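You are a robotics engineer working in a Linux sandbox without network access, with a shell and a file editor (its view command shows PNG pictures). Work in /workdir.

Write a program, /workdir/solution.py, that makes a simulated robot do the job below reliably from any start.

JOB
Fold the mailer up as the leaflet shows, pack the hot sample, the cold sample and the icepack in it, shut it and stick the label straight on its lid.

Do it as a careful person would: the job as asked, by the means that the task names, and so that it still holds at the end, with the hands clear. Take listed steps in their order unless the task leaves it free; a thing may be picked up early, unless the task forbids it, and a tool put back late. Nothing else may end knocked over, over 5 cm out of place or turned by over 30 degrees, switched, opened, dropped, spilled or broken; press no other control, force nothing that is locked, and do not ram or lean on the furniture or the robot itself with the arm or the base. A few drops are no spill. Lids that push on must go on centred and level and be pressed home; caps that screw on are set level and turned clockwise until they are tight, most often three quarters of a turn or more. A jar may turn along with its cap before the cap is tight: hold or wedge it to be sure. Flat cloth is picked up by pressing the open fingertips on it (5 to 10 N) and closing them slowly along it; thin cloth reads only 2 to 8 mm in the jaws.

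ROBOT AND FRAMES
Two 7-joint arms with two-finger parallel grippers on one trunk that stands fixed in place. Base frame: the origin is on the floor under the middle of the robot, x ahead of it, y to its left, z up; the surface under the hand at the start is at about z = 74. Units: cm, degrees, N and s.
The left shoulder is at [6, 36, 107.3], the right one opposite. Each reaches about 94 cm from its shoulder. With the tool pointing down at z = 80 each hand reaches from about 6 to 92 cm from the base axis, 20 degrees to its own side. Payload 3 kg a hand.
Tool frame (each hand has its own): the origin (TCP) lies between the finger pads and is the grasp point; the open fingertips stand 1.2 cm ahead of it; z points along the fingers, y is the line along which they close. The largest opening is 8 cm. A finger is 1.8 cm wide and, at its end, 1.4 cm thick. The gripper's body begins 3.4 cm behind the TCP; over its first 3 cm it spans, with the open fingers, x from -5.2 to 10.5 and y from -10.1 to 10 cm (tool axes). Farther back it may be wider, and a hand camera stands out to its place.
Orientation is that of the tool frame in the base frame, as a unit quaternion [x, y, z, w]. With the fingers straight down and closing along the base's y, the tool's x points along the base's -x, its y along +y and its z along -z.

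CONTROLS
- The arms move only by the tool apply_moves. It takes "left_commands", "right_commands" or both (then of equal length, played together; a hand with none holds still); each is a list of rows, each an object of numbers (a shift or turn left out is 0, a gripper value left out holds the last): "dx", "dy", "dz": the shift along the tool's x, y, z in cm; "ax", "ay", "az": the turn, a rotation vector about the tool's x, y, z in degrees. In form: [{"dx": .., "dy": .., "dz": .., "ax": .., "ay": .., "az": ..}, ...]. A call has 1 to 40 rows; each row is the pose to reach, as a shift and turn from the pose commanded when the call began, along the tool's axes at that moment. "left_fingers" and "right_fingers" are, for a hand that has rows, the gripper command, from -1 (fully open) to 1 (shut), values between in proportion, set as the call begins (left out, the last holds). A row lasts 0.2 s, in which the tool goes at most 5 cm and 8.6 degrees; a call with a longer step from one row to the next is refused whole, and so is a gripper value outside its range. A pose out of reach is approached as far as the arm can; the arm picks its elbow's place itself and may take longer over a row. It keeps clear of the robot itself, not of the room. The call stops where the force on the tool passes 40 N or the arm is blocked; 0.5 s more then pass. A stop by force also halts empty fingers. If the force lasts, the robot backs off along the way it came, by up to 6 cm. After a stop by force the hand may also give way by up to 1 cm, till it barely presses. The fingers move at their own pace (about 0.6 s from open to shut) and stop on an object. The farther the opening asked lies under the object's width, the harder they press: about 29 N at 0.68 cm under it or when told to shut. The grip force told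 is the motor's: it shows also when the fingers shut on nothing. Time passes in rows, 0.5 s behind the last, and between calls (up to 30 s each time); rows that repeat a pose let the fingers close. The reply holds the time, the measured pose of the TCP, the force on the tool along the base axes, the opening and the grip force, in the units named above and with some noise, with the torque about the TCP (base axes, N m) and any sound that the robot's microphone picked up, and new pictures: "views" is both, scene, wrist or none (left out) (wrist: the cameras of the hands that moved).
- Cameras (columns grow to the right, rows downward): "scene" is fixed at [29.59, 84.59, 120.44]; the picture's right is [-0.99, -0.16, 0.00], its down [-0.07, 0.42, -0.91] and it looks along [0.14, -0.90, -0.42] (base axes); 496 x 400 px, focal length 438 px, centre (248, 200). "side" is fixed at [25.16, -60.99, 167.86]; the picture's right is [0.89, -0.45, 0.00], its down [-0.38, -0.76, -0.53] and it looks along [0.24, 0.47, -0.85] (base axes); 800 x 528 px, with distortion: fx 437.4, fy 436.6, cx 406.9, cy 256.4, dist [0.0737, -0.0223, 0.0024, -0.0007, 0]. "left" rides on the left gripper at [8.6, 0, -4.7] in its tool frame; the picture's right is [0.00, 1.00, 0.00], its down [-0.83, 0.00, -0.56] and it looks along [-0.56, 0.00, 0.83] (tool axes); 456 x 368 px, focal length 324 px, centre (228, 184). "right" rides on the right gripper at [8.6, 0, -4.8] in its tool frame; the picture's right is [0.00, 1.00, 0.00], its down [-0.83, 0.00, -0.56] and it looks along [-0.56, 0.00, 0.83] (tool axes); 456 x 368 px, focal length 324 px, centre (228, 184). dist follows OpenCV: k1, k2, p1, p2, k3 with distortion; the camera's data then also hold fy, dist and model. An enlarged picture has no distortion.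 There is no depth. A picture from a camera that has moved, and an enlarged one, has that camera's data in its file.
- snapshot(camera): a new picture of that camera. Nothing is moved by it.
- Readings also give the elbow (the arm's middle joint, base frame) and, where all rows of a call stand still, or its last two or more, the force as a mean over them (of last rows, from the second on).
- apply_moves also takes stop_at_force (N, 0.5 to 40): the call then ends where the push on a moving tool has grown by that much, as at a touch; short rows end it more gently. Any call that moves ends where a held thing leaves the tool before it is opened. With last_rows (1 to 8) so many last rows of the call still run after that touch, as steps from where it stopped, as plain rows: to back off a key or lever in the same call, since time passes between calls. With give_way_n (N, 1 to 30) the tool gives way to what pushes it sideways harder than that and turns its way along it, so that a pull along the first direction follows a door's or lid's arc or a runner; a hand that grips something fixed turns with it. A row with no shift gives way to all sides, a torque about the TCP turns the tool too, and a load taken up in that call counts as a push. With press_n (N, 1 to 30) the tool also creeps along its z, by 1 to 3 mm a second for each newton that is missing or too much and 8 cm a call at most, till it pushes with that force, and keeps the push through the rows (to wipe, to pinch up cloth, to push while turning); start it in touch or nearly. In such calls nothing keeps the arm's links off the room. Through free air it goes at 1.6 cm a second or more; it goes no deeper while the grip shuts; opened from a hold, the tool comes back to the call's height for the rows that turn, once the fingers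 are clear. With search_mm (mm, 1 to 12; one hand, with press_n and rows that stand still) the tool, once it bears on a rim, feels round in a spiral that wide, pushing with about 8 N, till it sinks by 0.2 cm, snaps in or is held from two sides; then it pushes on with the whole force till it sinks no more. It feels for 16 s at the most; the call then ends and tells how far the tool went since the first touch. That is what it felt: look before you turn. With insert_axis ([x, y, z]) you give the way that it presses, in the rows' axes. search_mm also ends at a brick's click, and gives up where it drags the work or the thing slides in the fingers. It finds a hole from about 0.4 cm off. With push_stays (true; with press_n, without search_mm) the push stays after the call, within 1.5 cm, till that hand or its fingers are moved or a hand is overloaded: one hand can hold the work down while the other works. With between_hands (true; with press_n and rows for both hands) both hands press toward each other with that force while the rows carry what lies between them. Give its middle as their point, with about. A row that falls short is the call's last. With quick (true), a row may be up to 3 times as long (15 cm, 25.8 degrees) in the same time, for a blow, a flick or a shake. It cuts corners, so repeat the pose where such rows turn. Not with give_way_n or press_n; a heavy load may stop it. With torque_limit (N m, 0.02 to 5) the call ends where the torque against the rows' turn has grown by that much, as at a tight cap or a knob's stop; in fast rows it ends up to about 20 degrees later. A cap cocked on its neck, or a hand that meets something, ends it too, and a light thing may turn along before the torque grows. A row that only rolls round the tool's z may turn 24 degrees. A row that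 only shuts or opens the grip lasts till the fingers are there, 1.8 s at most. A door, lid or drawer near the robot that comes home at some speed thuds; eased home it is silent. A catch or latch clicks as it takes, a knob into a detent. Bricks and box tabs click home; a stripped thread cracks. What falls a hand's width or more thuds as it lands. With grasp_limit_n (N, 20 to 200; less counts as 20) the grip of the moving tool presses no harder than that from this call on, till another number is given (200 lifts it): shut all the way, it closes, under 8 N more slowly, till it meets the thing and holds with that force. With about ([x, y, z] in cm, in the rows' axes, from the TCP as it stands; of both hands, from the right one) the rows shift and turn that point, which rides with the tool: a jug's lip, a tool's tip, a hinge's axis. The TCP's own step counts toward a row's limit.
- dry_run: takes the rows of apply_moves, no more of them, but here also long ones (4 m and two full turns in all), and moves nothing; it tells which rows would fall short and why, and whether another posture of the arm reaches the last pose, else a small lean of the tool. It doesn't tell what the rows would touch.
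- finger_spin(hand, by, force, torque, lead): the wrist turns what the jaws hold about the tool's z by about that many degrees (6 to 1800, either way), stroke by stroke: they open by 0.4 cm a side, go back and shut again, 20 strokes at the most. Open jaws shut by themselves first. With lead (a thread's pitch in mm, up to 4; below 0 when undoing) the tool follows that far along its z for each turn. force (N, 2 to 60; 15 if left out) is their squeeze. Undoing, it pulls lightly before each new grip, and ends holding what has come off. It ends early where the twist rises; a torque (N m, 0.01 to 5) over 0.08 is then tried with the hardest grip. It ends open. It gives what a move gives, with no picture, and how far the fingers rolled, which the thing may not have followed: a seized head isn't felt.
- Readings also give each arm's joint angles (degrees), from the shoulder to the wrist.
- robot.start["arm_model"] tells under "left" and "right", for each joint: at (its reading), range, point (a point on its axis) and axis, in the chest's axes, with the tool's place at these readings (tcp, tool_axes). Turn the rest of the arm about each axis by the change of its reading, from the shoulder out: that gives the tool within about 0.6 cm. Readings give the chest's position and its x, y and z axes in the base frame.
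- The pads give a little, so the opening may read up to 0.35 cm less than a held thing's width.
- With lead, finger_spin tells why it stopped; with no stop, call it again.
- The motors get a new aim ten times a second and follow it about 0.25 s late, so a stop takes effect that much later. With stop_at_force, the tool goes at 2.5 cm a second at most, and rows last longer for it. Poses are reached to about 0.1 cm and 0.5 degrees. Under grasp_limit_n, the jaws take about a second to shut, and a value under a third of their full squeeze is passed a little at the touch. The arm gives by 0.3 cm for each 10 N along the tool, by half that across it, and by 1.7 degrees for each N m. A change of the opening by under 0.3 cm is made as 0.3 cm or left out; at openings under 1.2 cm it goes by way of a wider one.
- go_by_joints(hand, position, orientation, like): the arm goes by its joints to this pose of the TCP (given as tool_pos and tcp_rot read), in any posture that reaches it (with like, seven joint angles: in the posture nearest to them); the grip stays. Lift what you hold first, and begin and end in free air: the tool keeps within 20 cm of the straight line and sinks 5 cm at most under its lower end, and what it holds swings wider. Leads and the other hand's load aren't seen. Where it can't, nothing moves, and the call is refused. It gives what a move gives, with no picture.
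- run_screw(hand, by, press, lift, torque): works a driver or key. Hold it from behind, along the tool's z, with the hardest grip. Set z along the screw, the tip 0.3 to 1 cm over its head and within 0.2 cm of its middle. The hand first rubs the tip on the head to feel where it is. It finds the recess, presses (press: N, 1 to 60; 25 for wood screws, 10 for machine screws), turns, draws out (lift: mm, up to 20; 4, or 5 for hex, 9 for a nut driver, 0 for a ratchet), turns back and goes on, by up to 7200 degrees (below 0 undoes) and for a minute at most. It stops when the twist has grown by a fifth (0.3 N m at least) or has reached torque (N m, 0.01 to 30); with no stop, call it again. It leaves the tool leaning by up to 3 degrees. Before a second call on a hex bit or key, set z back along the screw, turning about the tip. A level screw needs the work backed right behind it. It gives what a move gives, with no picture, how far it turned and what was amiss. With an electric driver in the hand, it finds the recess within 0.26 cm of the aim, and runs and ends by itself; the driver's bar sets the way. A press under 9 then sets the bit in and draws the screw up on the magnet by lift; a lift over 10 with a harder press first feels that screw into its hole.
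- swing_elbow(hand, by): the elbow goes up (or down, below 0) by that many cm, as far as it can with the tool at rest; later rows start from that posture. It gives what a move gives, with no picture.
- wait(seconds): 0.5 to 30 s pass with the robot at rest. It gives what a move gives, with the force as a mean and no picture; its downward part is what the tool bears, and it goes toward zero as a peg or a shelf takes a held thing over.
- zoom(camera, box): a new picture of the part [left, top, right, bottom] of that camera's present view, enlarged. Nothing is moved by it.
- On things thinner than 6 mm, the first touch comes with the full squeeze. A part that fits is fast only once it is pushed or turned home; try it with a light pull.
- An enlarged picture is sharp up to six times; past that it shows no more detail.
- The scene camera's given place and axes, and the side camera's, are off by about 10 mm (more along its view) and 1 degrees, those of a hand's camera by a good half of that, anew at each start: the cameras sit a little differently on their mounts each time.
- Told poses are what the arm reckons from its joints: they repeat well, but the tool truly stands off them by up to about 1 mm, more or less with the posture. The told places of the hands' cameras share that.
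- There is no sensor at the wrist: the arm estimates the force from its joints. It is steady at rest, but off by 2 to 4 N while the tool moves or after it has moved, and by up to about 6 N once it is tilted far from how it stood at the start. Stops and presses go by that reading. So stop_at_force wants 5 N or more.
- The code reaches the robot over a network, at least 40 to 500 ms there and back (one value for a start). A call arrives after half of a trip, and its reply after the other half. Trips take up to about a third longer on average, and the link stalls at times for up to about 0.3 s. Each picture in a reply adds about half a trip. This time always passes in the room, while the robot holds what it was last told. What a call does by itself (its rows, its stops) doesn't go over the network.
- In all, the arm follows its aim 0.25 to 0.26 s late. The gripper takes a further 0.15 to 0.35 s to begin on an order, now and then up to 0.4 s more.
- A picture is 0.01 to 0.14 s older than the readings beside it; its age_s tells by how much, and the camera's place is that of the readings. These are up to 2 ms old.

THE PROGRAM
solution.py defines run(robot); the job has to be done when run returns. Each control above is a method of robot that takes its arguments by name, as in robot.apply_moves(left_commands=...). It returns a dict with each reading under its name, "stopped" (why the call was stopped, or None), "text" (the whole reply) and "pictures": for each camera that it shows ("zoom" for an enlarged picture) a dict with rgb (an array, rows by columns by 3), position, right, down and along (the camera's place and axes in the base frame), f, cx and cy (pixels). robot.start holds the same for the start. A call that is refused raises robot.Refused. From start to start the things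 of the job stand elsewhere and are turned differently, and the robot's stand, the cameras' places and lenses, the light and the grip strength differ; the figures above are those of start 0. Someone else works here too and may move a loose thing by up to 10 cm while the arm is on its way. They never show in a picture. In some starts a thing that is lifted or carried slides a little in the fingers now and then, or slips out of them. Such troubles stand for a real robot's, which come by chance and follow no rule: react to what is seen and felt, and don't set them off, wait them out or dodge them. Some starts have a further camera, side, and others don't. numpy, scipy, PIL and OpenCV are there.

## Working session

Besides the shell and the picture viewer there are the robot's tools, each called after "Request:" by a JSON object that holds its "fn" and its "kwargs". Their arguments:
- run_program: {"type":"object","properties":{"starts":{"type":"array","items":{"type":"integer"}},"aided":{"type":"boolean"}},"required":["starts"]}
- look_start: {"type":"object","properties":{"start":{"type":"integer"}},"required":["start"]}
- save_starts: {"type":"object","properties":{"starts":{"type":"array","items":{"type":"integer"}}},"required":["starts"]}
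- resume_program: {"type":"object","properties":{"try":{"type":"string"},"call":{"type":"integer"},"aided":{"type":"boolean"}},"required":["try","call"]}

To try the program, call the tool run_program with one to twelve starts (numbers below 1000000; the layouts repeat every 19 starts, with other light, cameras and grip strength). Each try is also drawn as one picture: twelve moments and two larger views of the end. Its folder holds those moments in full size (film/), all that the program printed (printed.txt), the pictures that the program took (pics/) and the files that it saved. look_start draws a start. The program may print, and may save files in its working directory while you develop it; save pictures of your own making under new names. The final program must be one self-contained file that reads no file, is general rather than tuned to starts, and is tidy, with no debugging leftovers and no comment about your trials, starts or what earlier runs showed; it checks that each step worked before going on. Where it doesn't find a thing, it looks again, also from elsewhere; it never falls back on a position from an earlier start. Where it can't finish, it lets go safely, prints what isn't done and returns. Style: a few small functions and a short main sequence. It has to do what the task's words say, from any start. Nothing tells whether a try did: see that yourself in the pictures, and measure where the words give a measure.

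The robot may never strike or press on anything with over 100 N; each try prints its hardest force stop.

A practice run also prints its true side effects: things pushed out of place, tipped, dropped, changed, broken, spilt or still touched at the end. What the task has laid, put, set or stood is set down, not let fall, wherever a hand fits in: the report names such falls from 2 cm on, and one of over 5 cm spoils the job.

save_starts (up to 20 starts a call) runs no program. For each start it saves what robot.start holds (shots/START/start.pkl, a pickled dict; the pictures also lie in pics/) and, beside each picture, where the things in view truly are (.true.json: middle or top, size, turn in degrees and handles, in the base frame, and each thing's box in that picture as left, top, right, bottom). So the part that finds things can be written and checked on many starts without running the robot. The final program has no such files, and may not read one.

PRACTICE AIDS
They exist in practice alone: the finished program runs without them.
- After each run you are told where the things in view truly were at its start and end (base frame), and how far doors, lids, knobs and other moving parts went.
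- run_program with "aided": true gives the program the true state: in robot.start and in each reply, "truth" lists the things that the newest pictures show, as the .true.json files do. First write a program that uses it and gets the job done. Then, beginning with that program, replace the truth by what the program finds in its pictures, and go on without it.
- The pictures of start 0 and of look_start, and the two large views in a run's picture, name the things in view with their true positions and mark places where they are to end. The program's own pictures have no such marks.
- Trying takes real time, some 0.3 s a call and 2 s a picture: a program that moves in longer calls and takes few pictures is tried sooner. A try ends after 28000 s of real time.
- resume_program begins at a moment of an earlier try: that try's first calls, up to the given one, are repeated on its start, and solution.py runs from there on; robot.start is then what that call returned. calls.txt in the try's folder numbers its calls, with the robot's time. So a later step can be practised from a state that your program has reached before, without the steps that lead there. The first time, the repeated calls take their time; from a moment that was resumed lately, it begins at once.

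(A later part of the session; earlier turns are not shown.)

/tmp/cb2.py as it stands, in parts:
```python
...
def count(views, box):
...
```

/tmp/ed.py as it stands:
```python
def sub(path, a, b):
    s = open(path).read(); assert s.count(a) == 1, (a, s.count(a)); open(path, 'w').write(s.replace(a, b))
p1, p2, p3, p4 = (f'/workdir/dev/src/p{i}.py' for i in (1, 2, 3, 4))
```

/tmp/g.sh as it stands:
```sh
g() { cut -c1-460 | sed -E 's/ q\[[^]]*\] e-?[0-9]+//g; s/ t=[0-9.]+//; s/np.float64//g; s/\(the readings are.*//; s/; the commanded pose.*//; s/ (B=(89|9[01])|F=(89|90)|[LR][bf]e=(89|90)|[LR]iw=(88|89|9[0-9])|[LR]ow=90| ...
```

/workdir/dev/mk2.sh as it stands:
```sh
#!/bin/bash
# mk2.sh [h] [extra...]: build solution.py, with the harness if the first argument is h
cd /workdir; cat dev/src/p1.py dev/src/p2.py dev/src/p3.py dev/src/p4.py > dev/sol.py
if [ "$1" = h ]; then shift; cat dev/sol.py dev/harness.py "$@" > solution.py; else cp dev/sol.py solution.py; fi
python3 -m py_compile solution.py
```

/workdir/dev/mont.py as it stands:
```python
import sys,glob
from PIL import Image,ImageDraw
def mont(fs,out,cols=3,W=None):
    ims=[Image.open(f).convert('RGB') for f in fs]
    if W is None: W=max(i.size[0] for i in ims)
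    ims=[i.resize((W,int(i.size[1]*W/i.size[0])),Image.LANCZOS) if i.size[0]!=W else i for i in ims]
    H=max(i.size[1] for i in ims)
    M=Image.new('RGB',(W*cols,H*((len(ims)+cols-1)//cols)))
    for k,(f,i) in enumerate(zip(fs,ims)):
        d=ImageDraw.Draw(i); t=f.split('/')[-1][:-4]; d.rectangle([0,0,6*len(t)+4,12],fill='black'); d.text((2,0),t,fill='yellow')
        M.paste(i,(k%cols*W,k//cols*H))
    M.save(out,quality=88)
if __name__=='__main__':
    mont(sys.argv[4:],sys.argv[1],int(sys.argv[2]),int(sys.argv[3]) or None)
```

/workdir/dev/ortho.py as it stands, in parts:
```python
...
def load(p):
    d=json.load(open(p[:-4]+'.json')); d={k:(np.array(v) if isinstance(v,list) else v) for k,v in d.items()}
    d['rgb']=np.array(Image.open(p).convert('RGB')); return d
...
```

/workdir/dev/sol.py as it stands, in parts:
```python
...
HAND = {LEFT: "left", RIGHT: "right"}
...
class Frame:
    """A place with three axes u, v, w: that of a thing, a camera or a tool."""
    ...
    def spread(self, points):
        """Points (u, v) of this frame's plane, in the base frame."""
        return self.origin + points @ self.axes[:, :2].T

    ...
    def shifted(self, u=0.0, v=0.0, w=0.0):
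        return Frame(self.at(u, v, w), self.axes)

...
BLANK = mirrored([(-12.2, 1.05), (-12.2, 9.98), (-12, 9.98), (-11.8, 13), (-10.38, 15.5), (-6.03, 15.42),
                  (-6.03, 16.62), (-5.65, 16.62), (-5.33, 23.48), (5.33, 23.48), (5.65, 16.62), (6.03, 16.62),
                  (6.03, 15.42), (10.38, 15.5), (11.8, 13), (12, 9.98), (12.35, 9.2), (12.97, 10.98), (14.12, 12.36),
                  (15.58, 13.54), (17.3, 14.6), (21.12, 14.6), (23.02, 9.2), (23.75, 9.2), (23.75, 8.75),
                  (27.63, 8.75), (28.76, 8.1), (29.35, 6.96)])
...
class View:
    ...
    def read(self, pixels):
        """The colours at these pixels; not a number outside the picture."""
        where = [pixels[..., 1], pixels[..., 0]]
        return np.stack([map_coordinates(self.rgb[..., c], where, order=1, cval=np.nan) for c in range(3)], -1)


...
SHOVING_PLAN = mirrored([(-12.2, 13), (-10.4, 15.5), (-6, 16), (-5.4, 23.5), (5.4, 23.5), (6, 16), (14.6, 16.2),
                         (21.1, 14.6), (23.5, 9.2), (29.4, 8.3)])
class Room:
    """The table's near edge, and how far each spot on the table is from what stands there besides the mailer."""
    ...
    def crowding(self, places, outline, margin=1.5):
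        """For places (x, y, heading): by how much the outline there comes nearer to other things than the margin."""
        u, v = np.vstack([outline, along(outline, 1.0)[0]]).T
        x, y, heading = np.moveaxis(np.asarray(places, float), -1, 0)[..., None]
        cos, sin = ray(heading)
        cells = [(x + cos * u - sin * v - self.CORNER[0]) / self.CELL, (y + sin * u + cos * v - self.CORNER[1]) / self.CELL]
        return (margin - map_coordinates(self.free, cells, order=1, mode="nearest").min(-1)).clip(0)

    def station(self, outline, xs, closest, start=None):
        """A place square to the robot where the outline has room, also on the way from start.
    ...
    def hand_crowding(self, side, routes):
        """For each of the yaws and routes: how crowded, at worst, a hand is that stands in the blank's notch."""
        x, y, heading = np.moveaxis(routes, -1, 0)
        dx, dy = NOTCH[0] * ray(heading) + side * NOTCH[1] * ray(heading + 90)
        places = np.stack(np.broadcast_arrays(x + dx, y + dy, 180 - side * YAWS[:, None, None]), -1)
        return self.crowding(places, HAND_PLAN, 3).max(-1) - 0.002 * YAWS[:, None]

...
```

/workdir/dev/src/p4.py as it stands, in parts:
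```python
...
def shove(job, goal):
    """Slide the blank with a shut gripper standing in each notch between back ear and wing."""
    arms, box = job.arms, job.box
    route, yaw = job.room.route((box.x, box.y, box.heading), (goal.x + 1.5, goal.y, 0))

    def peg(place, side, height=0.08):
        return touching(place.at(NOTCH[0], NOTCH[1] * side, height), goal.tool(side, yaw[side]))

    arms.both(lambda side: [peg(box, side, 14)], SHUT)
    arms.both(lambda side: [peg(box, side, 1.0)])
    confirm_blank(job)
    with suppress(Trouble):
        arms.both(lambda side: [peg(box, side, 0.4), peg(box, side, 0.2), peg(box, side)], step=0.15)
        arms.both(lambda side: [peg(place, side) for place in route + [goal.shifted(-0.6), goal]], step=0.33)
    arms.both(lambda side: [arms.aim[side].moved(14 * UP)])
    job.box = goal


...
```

```bash
cd /workdir; cat dev/src/p3.py; ls runs/111_start20/pics | grep -E "side|scene" | grep png | head -8 | tr '\n' ' '; sed -n '1,/STEP 1 /p' runs/111_start20/log.txt | cut -c1-60 | head -20 | tr '\n' ';'
```

```text
# ------------------------------------------------------------------------------------------------- room on the table

HAND_PLAN = np.array([(-5.2, -2), (-5.2, 2), (-3, 10.2), (3, 10.2), (11, 2), (11, -2), (3, -10.2), (-3, -10.2)])
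YAWS = np.arange(85, -66, -10)
NOTCH = (13.3, 14.35)
SHOVING_PLAN = mirrored([(-12.2, 13), (-10.4, 15.5), (-6, 16), (-5.4, 23.5), (5.4, 23.5), (6, 16), (14.6, 16.2),
                         (21.1, 14.6), (23.5, 9.2), (29.4, 8.3)])


class Room:
    """The table's near edge, and how far each spot on the table is from what stands there besides the mailer."""
    CELL, CORNER = 0.25, np.array([5, -60])

    def __init__(self, views, blank):
        xs, ys = np.arange(self.CORNER[0], 100, self.CELL), np.arange(self.CORNER[1], 60, self.CELL)
        bare = votes(views, wood, grid(xs, ys, TABLE))
        rise = np.convolve(bare[xs < 45][:, abs(ys) < 35].mean(1), [0.25] * 4 + [-0.25] * 4, "valid")
        if rise.max() < 0.6:
            raise Missed("the table's edge was not seen")
        self.edge = xs[rise.argmax() + 4]
        taken = np.uint8((bare == -1) & (xs > self.edge + 1)[:, None])
        cv2.fillPoly(taken, [np.int32((blank.spread(BLANK)[:, :2] - self.CORNER)[:, ::-1] / self.CELL + 0.5)], 0)
        taken = cv2.morphologyEx(taken, cv2.MORPH_OPEN, np.ones((9, 9)))
        self.free = self.CELL * (distance_transform_edt(1 - taken) - distance_transform_edt(taken))

    def crowding(self, places, outline, margin=1.5):
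        """For places (x, y, heading): by how much the outline there comes nearer to other things than the margin."""
        u, v = np.vstack([outline, along(outline, 1.0)[0]]).T
        x, y, heading = np.moveaxis(np.asarray(places, float), -1, 0)[..., None]
        cos, sin = ray(heading)
        cells = [(x + cos * u - sin * v - self.CORNER[0]) / self.CELL, (y + sin * u + cos * v - self.CORNER[1]) / self.CELL]
        return (margin - map_coordinates(self.free, cells, order=1, mode="nearest").min(-1)).clip(0)

    def station(self, outline, xs, closest, start=None):
        """A place square to the robot where the outline has room, also on the way from start.

        The nearer its x comes to the closest that the arms can work at, the nearer it keeps to the robot's middle.
        """
        places = np.array([(x, y, 0) for x in xs for y in np.arange(-12, 8, 0.5) if abs(y) < 3 + 2 * (x - closest)])
        cost = self.crowding(places, outline) ** 2 + 0.04 * abs(places[:, 1]) + 0.04 * abs(places[:, 0] - xs[0])
        if start:
            cost += self.crowding((places + (start.x, start.y, 0)) / 2, outline, 0.5) ** 2
        return lying(*places[cost.argmin()])

    def hand_crowding(self, side, routes):
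        """For each of the yaws and routes: how crowded, at worst, a hand is that stands in the blank's notch."""
        x, y, heading = np.moveaxis(routes, -1, 0)
        dx, dy = NOTCH[0] * ray(heading) + side * NOTCH[1] * ray(heading + 90)
        places = np.stack(np.broadcast_arrays(x + dx, y + dy, 180 - side * YAWS[:, None, None]), -1)
        return self.crowding(places, HAND_PLAN, 3).max(-1) - 0.002 * YAWS[:, None]

    def route(self, start, goal):
        """A way for the flat blank with one bend that keeps it off other things, and the yaws of the hands on it."""
        start, goal = np.array(start), np.array(goal)
        bends = np.array([(start + goal) / 2 + (dx, dy, turn * (goal - start)[2]) for dx in range(-8, 9, 2)
                          for dy in range(-12, 11, 2) for turn in (-0.5, -0.25, 0, 0.25, 0.5)])
        bends = bends[bends[:, 0] > self.edge + 7.5]
        routes = np.hstack([np.linspace(*leg, 9, axis=1) for leg in ((start, bends), (bends, goal))])
        lengths = sum(np.linalg.norm((bends - end) * (1, 1, 0.3), axis=1) for end in (start, goal))
        crowded = self.crowding(routes, SHOVING_PLAN, 2.5)
        hands = {side: self.hand_crowding(side, routes) for side in HAND}
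        best = ((crowded ** 2).sum(1) + hands[RIGHT].min(0).clip(0) ** 2 + 0.2 * lengths).argmin()
        return [lying(*place) for place in routes[best]], {side: YAWS[hands[side][:, best].argmin()] for side in HAND}


class Job:
    """What the steps share."""

    def __init__(self, robot):
        self.arms, self.attempt = Arms(robot), 0
        self.room = self.box = self.camera_side = None
        self.filled = []


000_scene.png 000_side.png 001_side.png 009_scene.png 010_side.png 045_scene.png 046_side.png 059_scene.png   2 t=2.5 survey:513 L* F[0, 1, -2] o8.01/0 q[4, -13, 13, 11;   find mailer [ 55.45   0.84 -54.  ] 0.88 err[0.25 0.04 0. ;  5 t=6.4 slanted_views:505 survey:518 L* F[-1, 1, 0] o8.01/;   fit [ 55.25   0.75 -54.1 ] 0.79 err[ 0.05 -0.05 -0.1 ];STEP 0 find the mailer call=7 t=6.4 box[-0.   0.   0.1] 0.1 ;  10 t=13.8 shove:581 square_up:601 L* F[0, 1, 1] o0.0/33 q[;  11 t=15.2 shove:582 square_up:601 L* F[0, 2, 1] o0.0/34 q[;  14 t=18.1 shove:585 square_up:601 L* F[-1, 1, -1] o0.0/34 ;  15 t=26.9 shove:586 square_up:601 L* F[2, 2, 0] o0.0/33 q[;  16 t=35.7 shove:586 square_up:601 L* F[1, 1, -1] o0.0/34 q;  17 t=39.2 shove:586 square_up:601 L* F[0, 1, -1] o0.0/33 q;  18 t=40.6 shove:587 square_up:601 L* F[0, 2, 0] o0.0/33 q[;  19 t=44.5 slanted_views:505 locate_blank:526 L* F[1, 0, -2;   find mailer [42.34 -6.29 -2.  ] 0.96 err[-0.06 -0.19  0. ;   fit [42.42 -6.16 -2.02] 0.79 err[ 0.02 -0.06 -0.02];  22 t=48.4 pinch_front_wall:617 raise_walls:636 L* F[1, 0, ;  25 t=51.3 pinch_front_wall:620 raise_walls:636 L F[1, 0, 1;  26 t=52.9 pinch_front_wall:621 raise_walls:636 L* F[0, 0, ;  27 t=57.8 pinch_front_wall:622 raise_walls:636 L* F[-2, 5,;  28 t=60.0 pinch:219 pinch_front_wall:624 L* F[4, -1, 1] o0;
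```

```bash
cd /workdir; ls runs/111_start20/pics | grep side.png | tr '\n' ' '; P=runs/111_start20/pics; python3 dev/mont.py /tmp/m.jpg 3 600 $(ls $P/*_side.png | sed -n '3,8p')
```

```text
000_side.png 001_side.png 010_side.png 046_side.png 060_side.png 084_side.png 114_side.png 148_side.png 156_side.png 167_side.png 186_side.png 205_side.png 224_side.png 256_side.png 261_side.png 281_side.png 296_side.png 308_side.png 323_side.png 
```

View /tmp/m.jpg

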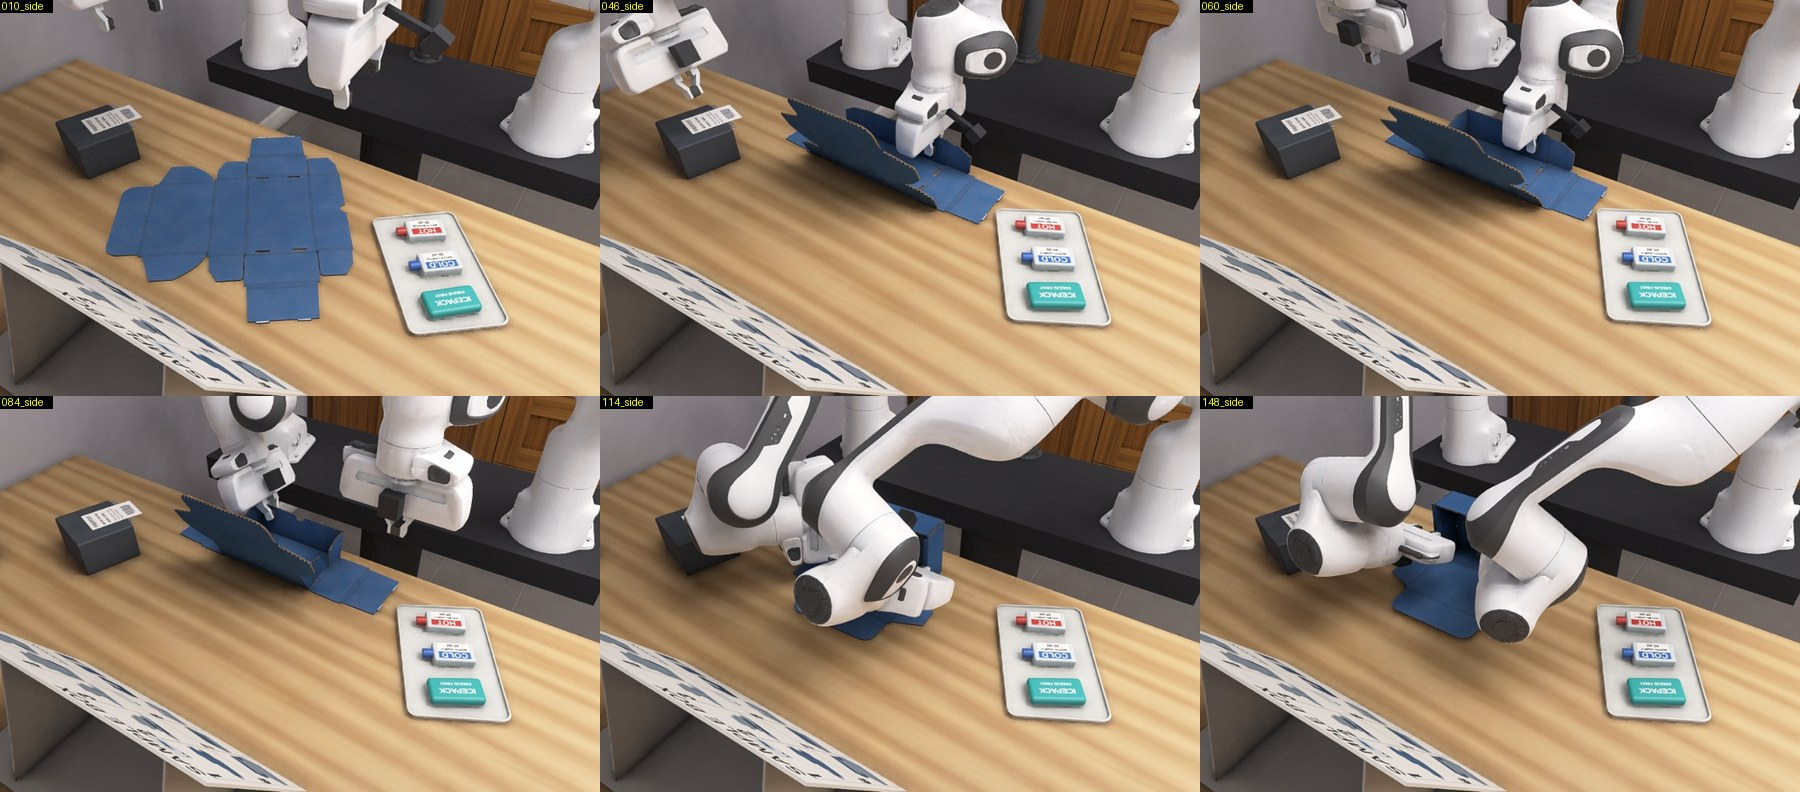

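```bash
cd /workdir; cat > /tmp/rp.py <<'E'
import pickle,sys
exec(open('/workdir/dev/sol.py').read())
np.set_printoptions(precision=1,suppress=True,linewidth=200)
free,S=pickle.load(open(f'/workdir/runs/{sys.argv[1]}/steps.pkl','rb'))
room=Room.__new__(Room); room.free,room.edge=free,S[0]['edge']; box=Frame(*S[0]['box'])
goal=room.station(SHOVING_PLAN,[room.edge+9.2],32); print(goal.origin, room.crowding([(goal.x,goal.y,0)],SHOVING_PLAN,2.5))
route,yaw=room.route((box.x,box.y,box.heading),(goal.x+1.5,goal.y,0))
R=np.array([(p.x,p.y,p.heading) for p in route]); print(np.c_[R,2.5-room.crowding(R,SHOVING_PLAN,2.5)].T,yaw)
im=np.uint8(np.dstack([255*(free>0)]*3)); im=cv2.resize(im,None,fx=2,fy=2,interpolation=cv2.INTER_NEAREST)
for p,c in ((route[0],(255,0,0)),(route[4],(0,200,0)),(route[8],(0,0,255)),(route[13],(200,200,0)),(route[-1],(200,0,200))):
    cv2.polylines(im,[np.int32(2*(p.spread(BLANK)[:,:2]-room.CORNER)[:,::-1]/room.CELL)],True,c,1)
cv2.imwrite('/tmp/r.png',im[::-1,::-1])
E
python3 /tmp/rp.py 111_start20
```

```text
[42.7 -7.5 74. ] [0.8]
[[ 55.2  53.8  52.4  50.9  49.5  48.   46.6  45.2  43.7  43.7  43.8  43.8  43.9  44.   44.   44.1  44.1  44.2]
 [  0.8  -0.5  -1.8  -3.   -4.3  -5.6  -6.8  -8.1  -9.4  -9.4  -9.1  -8.9  -8.7  -8.4  -8.2  -8.   -7.7  -7.5]
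 [-54.1 -50.7 -47.3 -44.  -40.6 -37.2 -33.8 -30.4 -27.  -27.  -23.7 -20.3 -16.9 -13.5 -10.1  -6.8  -3.4   0. ]
 [  2.5   2.5   2.5   2.5   2.5   2.5   2.5   2.5   2.1   2.1   2.5   2.5   2.5   2.5   2.5   2.5   2.1   1.8]] {1: np.int64(5), -1: np.int64(-35)}
```

View /tmp/r.png

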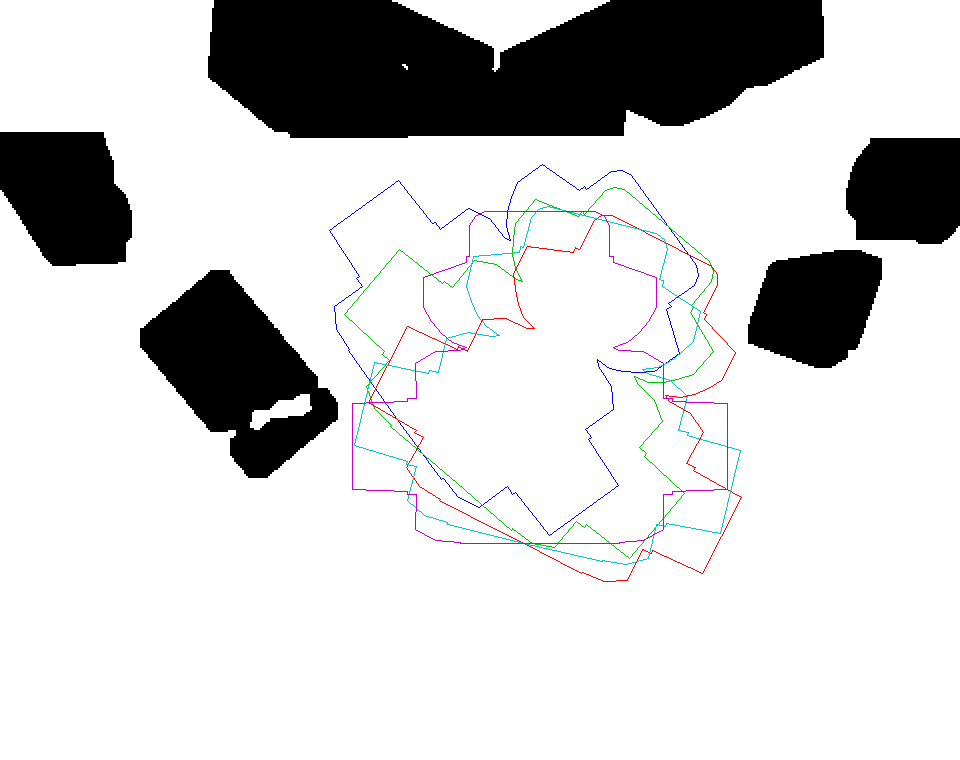

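```bash
cd /workdir; . /tmp/g.sh; for r in 111_start20 100_start1 097_start1; do sed -n '/STEP 0 /,/STEP 1 /p' runs/$r/log.txt | g 150 | grep -E "STEP|shove|fit"; done; python3 - <<'E'
import json,glob
for f in sorted(glob.glob('/workdir/runs/111_start20/pics/0[0-4]*.json'))[:40]:
    j=json.load(open(f))
    print(f.split('/')[-1], [k for k in j if k not in('position','right','down','along','f','cx','cy','age_s')], end='; ')
E
```

```text
STEP 0 find the mailer call=7 box[-0.   0.   0.1] 0.1  ((33.5), (55.2), (0.8))
10 shove:581 L* F[0, 1, 1] o0.0/33 R* F[0, -2, 1] o0.0/33  box[-0.   0.   0.1] 0.1  
11 shove:582 L* F[0, 2, 1] o0.0/34 R* F[-1, -2, 2] o0.0/33  box[-0.   0.   0.1] 0.1  
14 shove:585 L* F[-1, 1, -1] o0.0/34 R* F[0, -2, 2] o0.0/33  box[-0.   0.   0.1] 0.1  
15 shove:586 L* F[2, 2, 0] o0.0/33 R* F[-1, -2, 1] o0.0/33  box[-9.9 -6.5  0.2] 19.1  
16 shove:586 L* F[1, 1, -1] o0.0/34 R* F[-1, -2, 1] o0.0/33  box[-11.6  -6.2   0.2] 45.1  
17 shove:586 L* F[0, 1, -1] o0.0/33 R* F[-1, -1, 0] o0.0/33  box[-12.8  -6.9   0.2] 52.1  
18 shove:587 L* F[0, 2, 0] o0.0/33 R* F[0, -2, 1] o0.0/33  box[-12.8  -6.9   0.2] 52.1  
   fit [42.42 -6.16 -2.02] 0.79 err[ 0.02 -0.06 -0.02]
STEP 1 fold up the front and back walls call=34 box[0.1 0.6 0.1] 0.0 B=63 ((33.5), (42.4), (-6.2))
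STEP 0 find the mailer call=7 box[-0.1  0.   0.1] 0.4  ((33.5), (55.3), (0.8))
10 shove:571 L* F[0, 0, 2] o0.0/14 R* F[2, 0, 0] o0.0/17  box[-0.1  0.   0.1] 0.4  
11 shove:572 L* F[0, 0, 0] o0.0/14 R* F[2, 0, -1] o0.0/16  box[-0.1  0.   0.1] 0.4  
14 shove:575 L* F[-1, 0, 3] o0.0/13 R* F[0, -2, 0] o0.0/17  box[-0.1  0.   0.1] 0.4  
15 shove:576 L* F[1, 2, 0] o0.0/12 R* F[3, -2, 0] o0.0/16  box[-10.   -6.4   0.1] 19.4  
16 shove:576 L* F[3, -1, -2] o0.0/13 R* F[2, -1, 0] o0.0/16  box[-11.7  -5.8   0.2] 45.4  
17 shove:576 L* F[-2, 1, 1] o0.0/13 R* F[2, 0, -1] o0.0/16  box[-13.   -6.4   0.2] 52.4  
18 shove:577 L* F[0, 0, 0] o0.0/13 R* F[1, 0, -2] o0.0/16  box[-13.   -6.4   0.2] 52.4  
   fit [42.4  -5.67 -2.26] 0.79 err[ 0.1  -0.07 -0.26]
STEP 1 fold up the front and back walls call=34 box[0.1 0.1 0.1] 0.3 B=62 ((33.5), (42.4), (-5.7))
STEP 0 find the mailer call=7 box[-0.1  0.   0.1] 0.4  ((33.5), (55.3), (0.8))
10 shove:563 L* F[0, 0, 0] o0.0/14 R* F[2, -1, 0] o0.0/17  box[-0.1  0.   0.1] 0.4 
11 shove:564 L* F[0, -1, 0] o0.0/13 R* F[2, -1, 0] o0.0/16  box[-0.1  0.   0.1] 0.4 
14 shove:567 L* F[-1, 0, 2] o0.0/13 R* F[1, 0, 0] o0.0/17  box[-0.1  0.   0.1] 0.4 
15 shove:568 L* F[1, 0, -1] o0.0/12 R* F[1, -2, -1] o0.0/16  box[-11.3  -6.7   0.2] 31.4 
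16 shove:568 L* F[-2, -2, 3] o0.0/14 R* F[2, -1, 0] o0.0/16  box[-13.   -6.4   0.2] 52.4 
17 shove:569 L* F[1, -1, 0] o0.0/13 R* F[1, -1, -1] o0.0/17  box[-13.   -6.4   0.2] 52.4 
   fit [42.38 -5.64 -2.25] 0.79 err[ 0.08 -0.04 -0.25]
STEP 1 fold up the front and back walls call=32 box[0.1 0.1 0.1] 0.3 B=61 ((33.5), (42.4), (-5.6))
000_left.json []; 000_right.json []; 000_scene.json []; 000_side.json ['fy', 'dist', 'model']; 001_side.json ['fy', 'dist', 'model']; 003_left.json []; 004_right.json []; 007_left.json []; 008_right.json []; 009_scene.json []; 010_side.json ['fy', 'dist', 'model']; 014_left.json []; 015_right.json []; 025_left.json []; 026_right.json []; 028_left.json []; 029_right.json []; 035_left.json []; 045_scene.json []; 046_side.json ['fy', 'dist', 'model']; 
```

```bash
cd /workdir; cat > /tmp/lag.py <<'E'
import pickle,sys,glob,re
exec(open('/workdir/dev/sol.py').read())
np.set_printoptions(precision=1,suppress=True,linewidth=200)
for d in sorted(glob.glob('/workdir/runs/111_*')+glob.glob('/workdir/runs/100_*')):
    free,S=pickle.load(open(d+'/steps.pkl','rb'))
    if len(S)<2: continue
    room=Room.__new__(Room); room.free,room.edge=free,S[0]['edge']; box=Frame(*S[0]['box']); end=Frame(*S[1]['box'])
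    goal=room.station(SHOVING_PLAN,[room.edge+9.2],32)
    route,yaw=room.route((box.x,box.y,box.heading),(goal.x+1.5,goal.y,0))
    n=open(d+'/log.txt').read().count('locate_blank')
    print(d.split('/')[-1].ljust(12),'start',np.array([box.x,box.y,box.heading]),'bend',np.array([route[8].x,route[8].y,route[8].heading]),'goal',goal.origin[:2],'err',np.array([end.x-goal.x,end.y-goal.y,end.heading]),n)
E
python3 /tmp/lag.py
```

```text
100_start1   start [ 55.3   0.8 -54.4] bend [ 43.8  -9.1 -27.2] goal [42.7 -7. ] err [-0.3  1.3 -2.3] 1
100_start10  start [ 45.1   6.5 -36.6] bend [ 42.3   3.2 -18.3] goal [38.  0.] err [-0.5  1.  -2.8] 1
100_start11  start [52.8 -8.  -2.2] bend [44.5 -2.  -0.6] goal [42.7  0. ] err [ 0.2 -0.5 -0.9] 1
100_start13  start [52.7 -5.1 21.3] bend [46.4 -6.6 15.9] goal [42.7  0. ] err [-0.8 -1.6  3.5] 1
100_start14  start [ 39.9  -7.5 -14.3] bend [35.1 -8.5 -7.2] goal [32.7 -1.5] err [ 0.3 -0.6 -0.6] 1
100_start15  start [ 43.9   0.4 -21. ] bend [ 41.7   0.2 -10.5] goal [38.  0.] err [ 0.7 -1.1 -0.6] 1
100_start17  start [47.1 -7.4 14.2] bend [39.2 -1.7  7.1] goal [37.7  0. ] err [ 0.  -1.1 -0.6] 1
100_start18  start [53.5 -0.7 37.3] bend [44.9 -0.3  0. ] goal [42.7  0. ] err [0.4 0.7 0.5] 1
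100_start3   start [ 49.9   1.9 -33.4] bend [ 47.1   0.9 -16.7] goal [42.7  0. ] err [ 0.5 -1.  -0.6] 1
100_start4   start [41.   8.2 28.7] bend [35.6  0.1  0. ] goal [32.7  0. ] err [0.  0.1 1. ] 2
100_start5   start [ 48.8  -4.1 -17.1] bend [ 46.5  -5.3 -12.8] goal [42.7 -2.5] err [ 0.3 -0.6 -1. ] 1
100_start8   start [ 41.2   2.6 -25.9] bend [ 37.7   1.3 -12.9] goal [32.7  0. ] err [ 0.2 -0.6 -1. ] 1
111_start19  start [ 39.7  -4.2 -27.2] bend [32.9 -8.1 -6.8] goal [32.7  0. ] err [-0.6 -1.4  2.8] 1
111_start20  start [ 55.2   0.8 -54.1] bend [ 43.7  -9.4 -27. ] goal [42.7 -7.5] err [-0.3  1.3 -2. ] 1
111_start21  start [ 41.1 -11.2 -10.5] bend [31.6 -5.6  0. ] goal [32.7  0. ] err [-0.6 -1.5  2. ] 1
111_start25  start [49.1 -3.7  9.6] bend [46.7 -1.9  4.8] goal [42.7  0. ] err [ 0.1 -0.1 -0.6] 1
111_start27  start [ 41.2   2.8 -25.5] bend [ 37.7   1.4 -12.7] goal [32.7  0. ] err [ 0.3 -0.4 -0.7] 1
111_start28  start [ 40.4   1.5 -19.1] bend [33.3  0.7 -4.8] goal [32.7  0. ] err [ 0.  -0.4 -0.8] 1
111_start29  start [ 45.    6.7 -35.8] bend [ 42.1   3.4 -17.9] goal [37.7  0. ] err [-0.6  1.6 -2.3] 1
111_start30  start [52.9 -8.1 -2.4] bend [44.5 -0.   0. ] goal [42.7  0. ] err [ 0.2 -0.5 -0.7] 1
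111_start31  start [ 52.4 -16.2   6.5] bend [ 50.3 -16.6   6.5] goal [42.7 -5. ] err [-0.6 -1.4  2.2] 1
111_start35  start [38.5 -7.3  1.5] bend [36.4 -3.6  0.7] goal [32.7  0. ] err [ 0.5 -0.4 -1.4] 1
111_start37  start [53.6 -0.6 37.4] bend [44.9 -0.3  0. ] goal [42.7  0. ] err [ 0.6  0.6 -0.4] 1
```

```bash
cd /workdir; python3 - <<'E'
exec(open('/tmp/ed.py').read())
sub(p3, '''        """A way for the flat blank with one bend that keeps it off other things, and the yaws of the hands on it."""
''', '''        """A way with one bend that keeps the flat blank off other things, and the yaws of the hands that lead it.

        The fingers have play in its notches, so they run a little ahead of it sideways.
        """
''')
sub(p3, '''        hands = {side: self.hand_crowding(side, routes) for side in HAND}
''', '''        routes[..., 1] += np.clip(0.2 * (goal - start)[1], -1.4, 1.4)
        hands = {side: self.hand_crowding(side, routes) for side in HAND}
''')
sub(p4, '''    route, yaw = job.room.route((box.x, box.y, box.heading), (goal.x + 1.5, goal.y, 0))
''', '''    route, yaw = job.room.route((box.x, box.y, box.heading), (goal.x + 1.5, goal.y, 0))
    route += [route[-1].shifted(-2.1), route[-1].shifted(-1.5)]
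''')
sub(p4, '''for place in route + [goal.shifted(-0.6), goal]], step=0.33)''', '''for place in route], step=0.33)''')
E
cat > dev/x3.py <<'E'

LAST = 2
WATCH = ()
E
dev/mk2.sh h dev/x3.py
```

```text
(no output)
```

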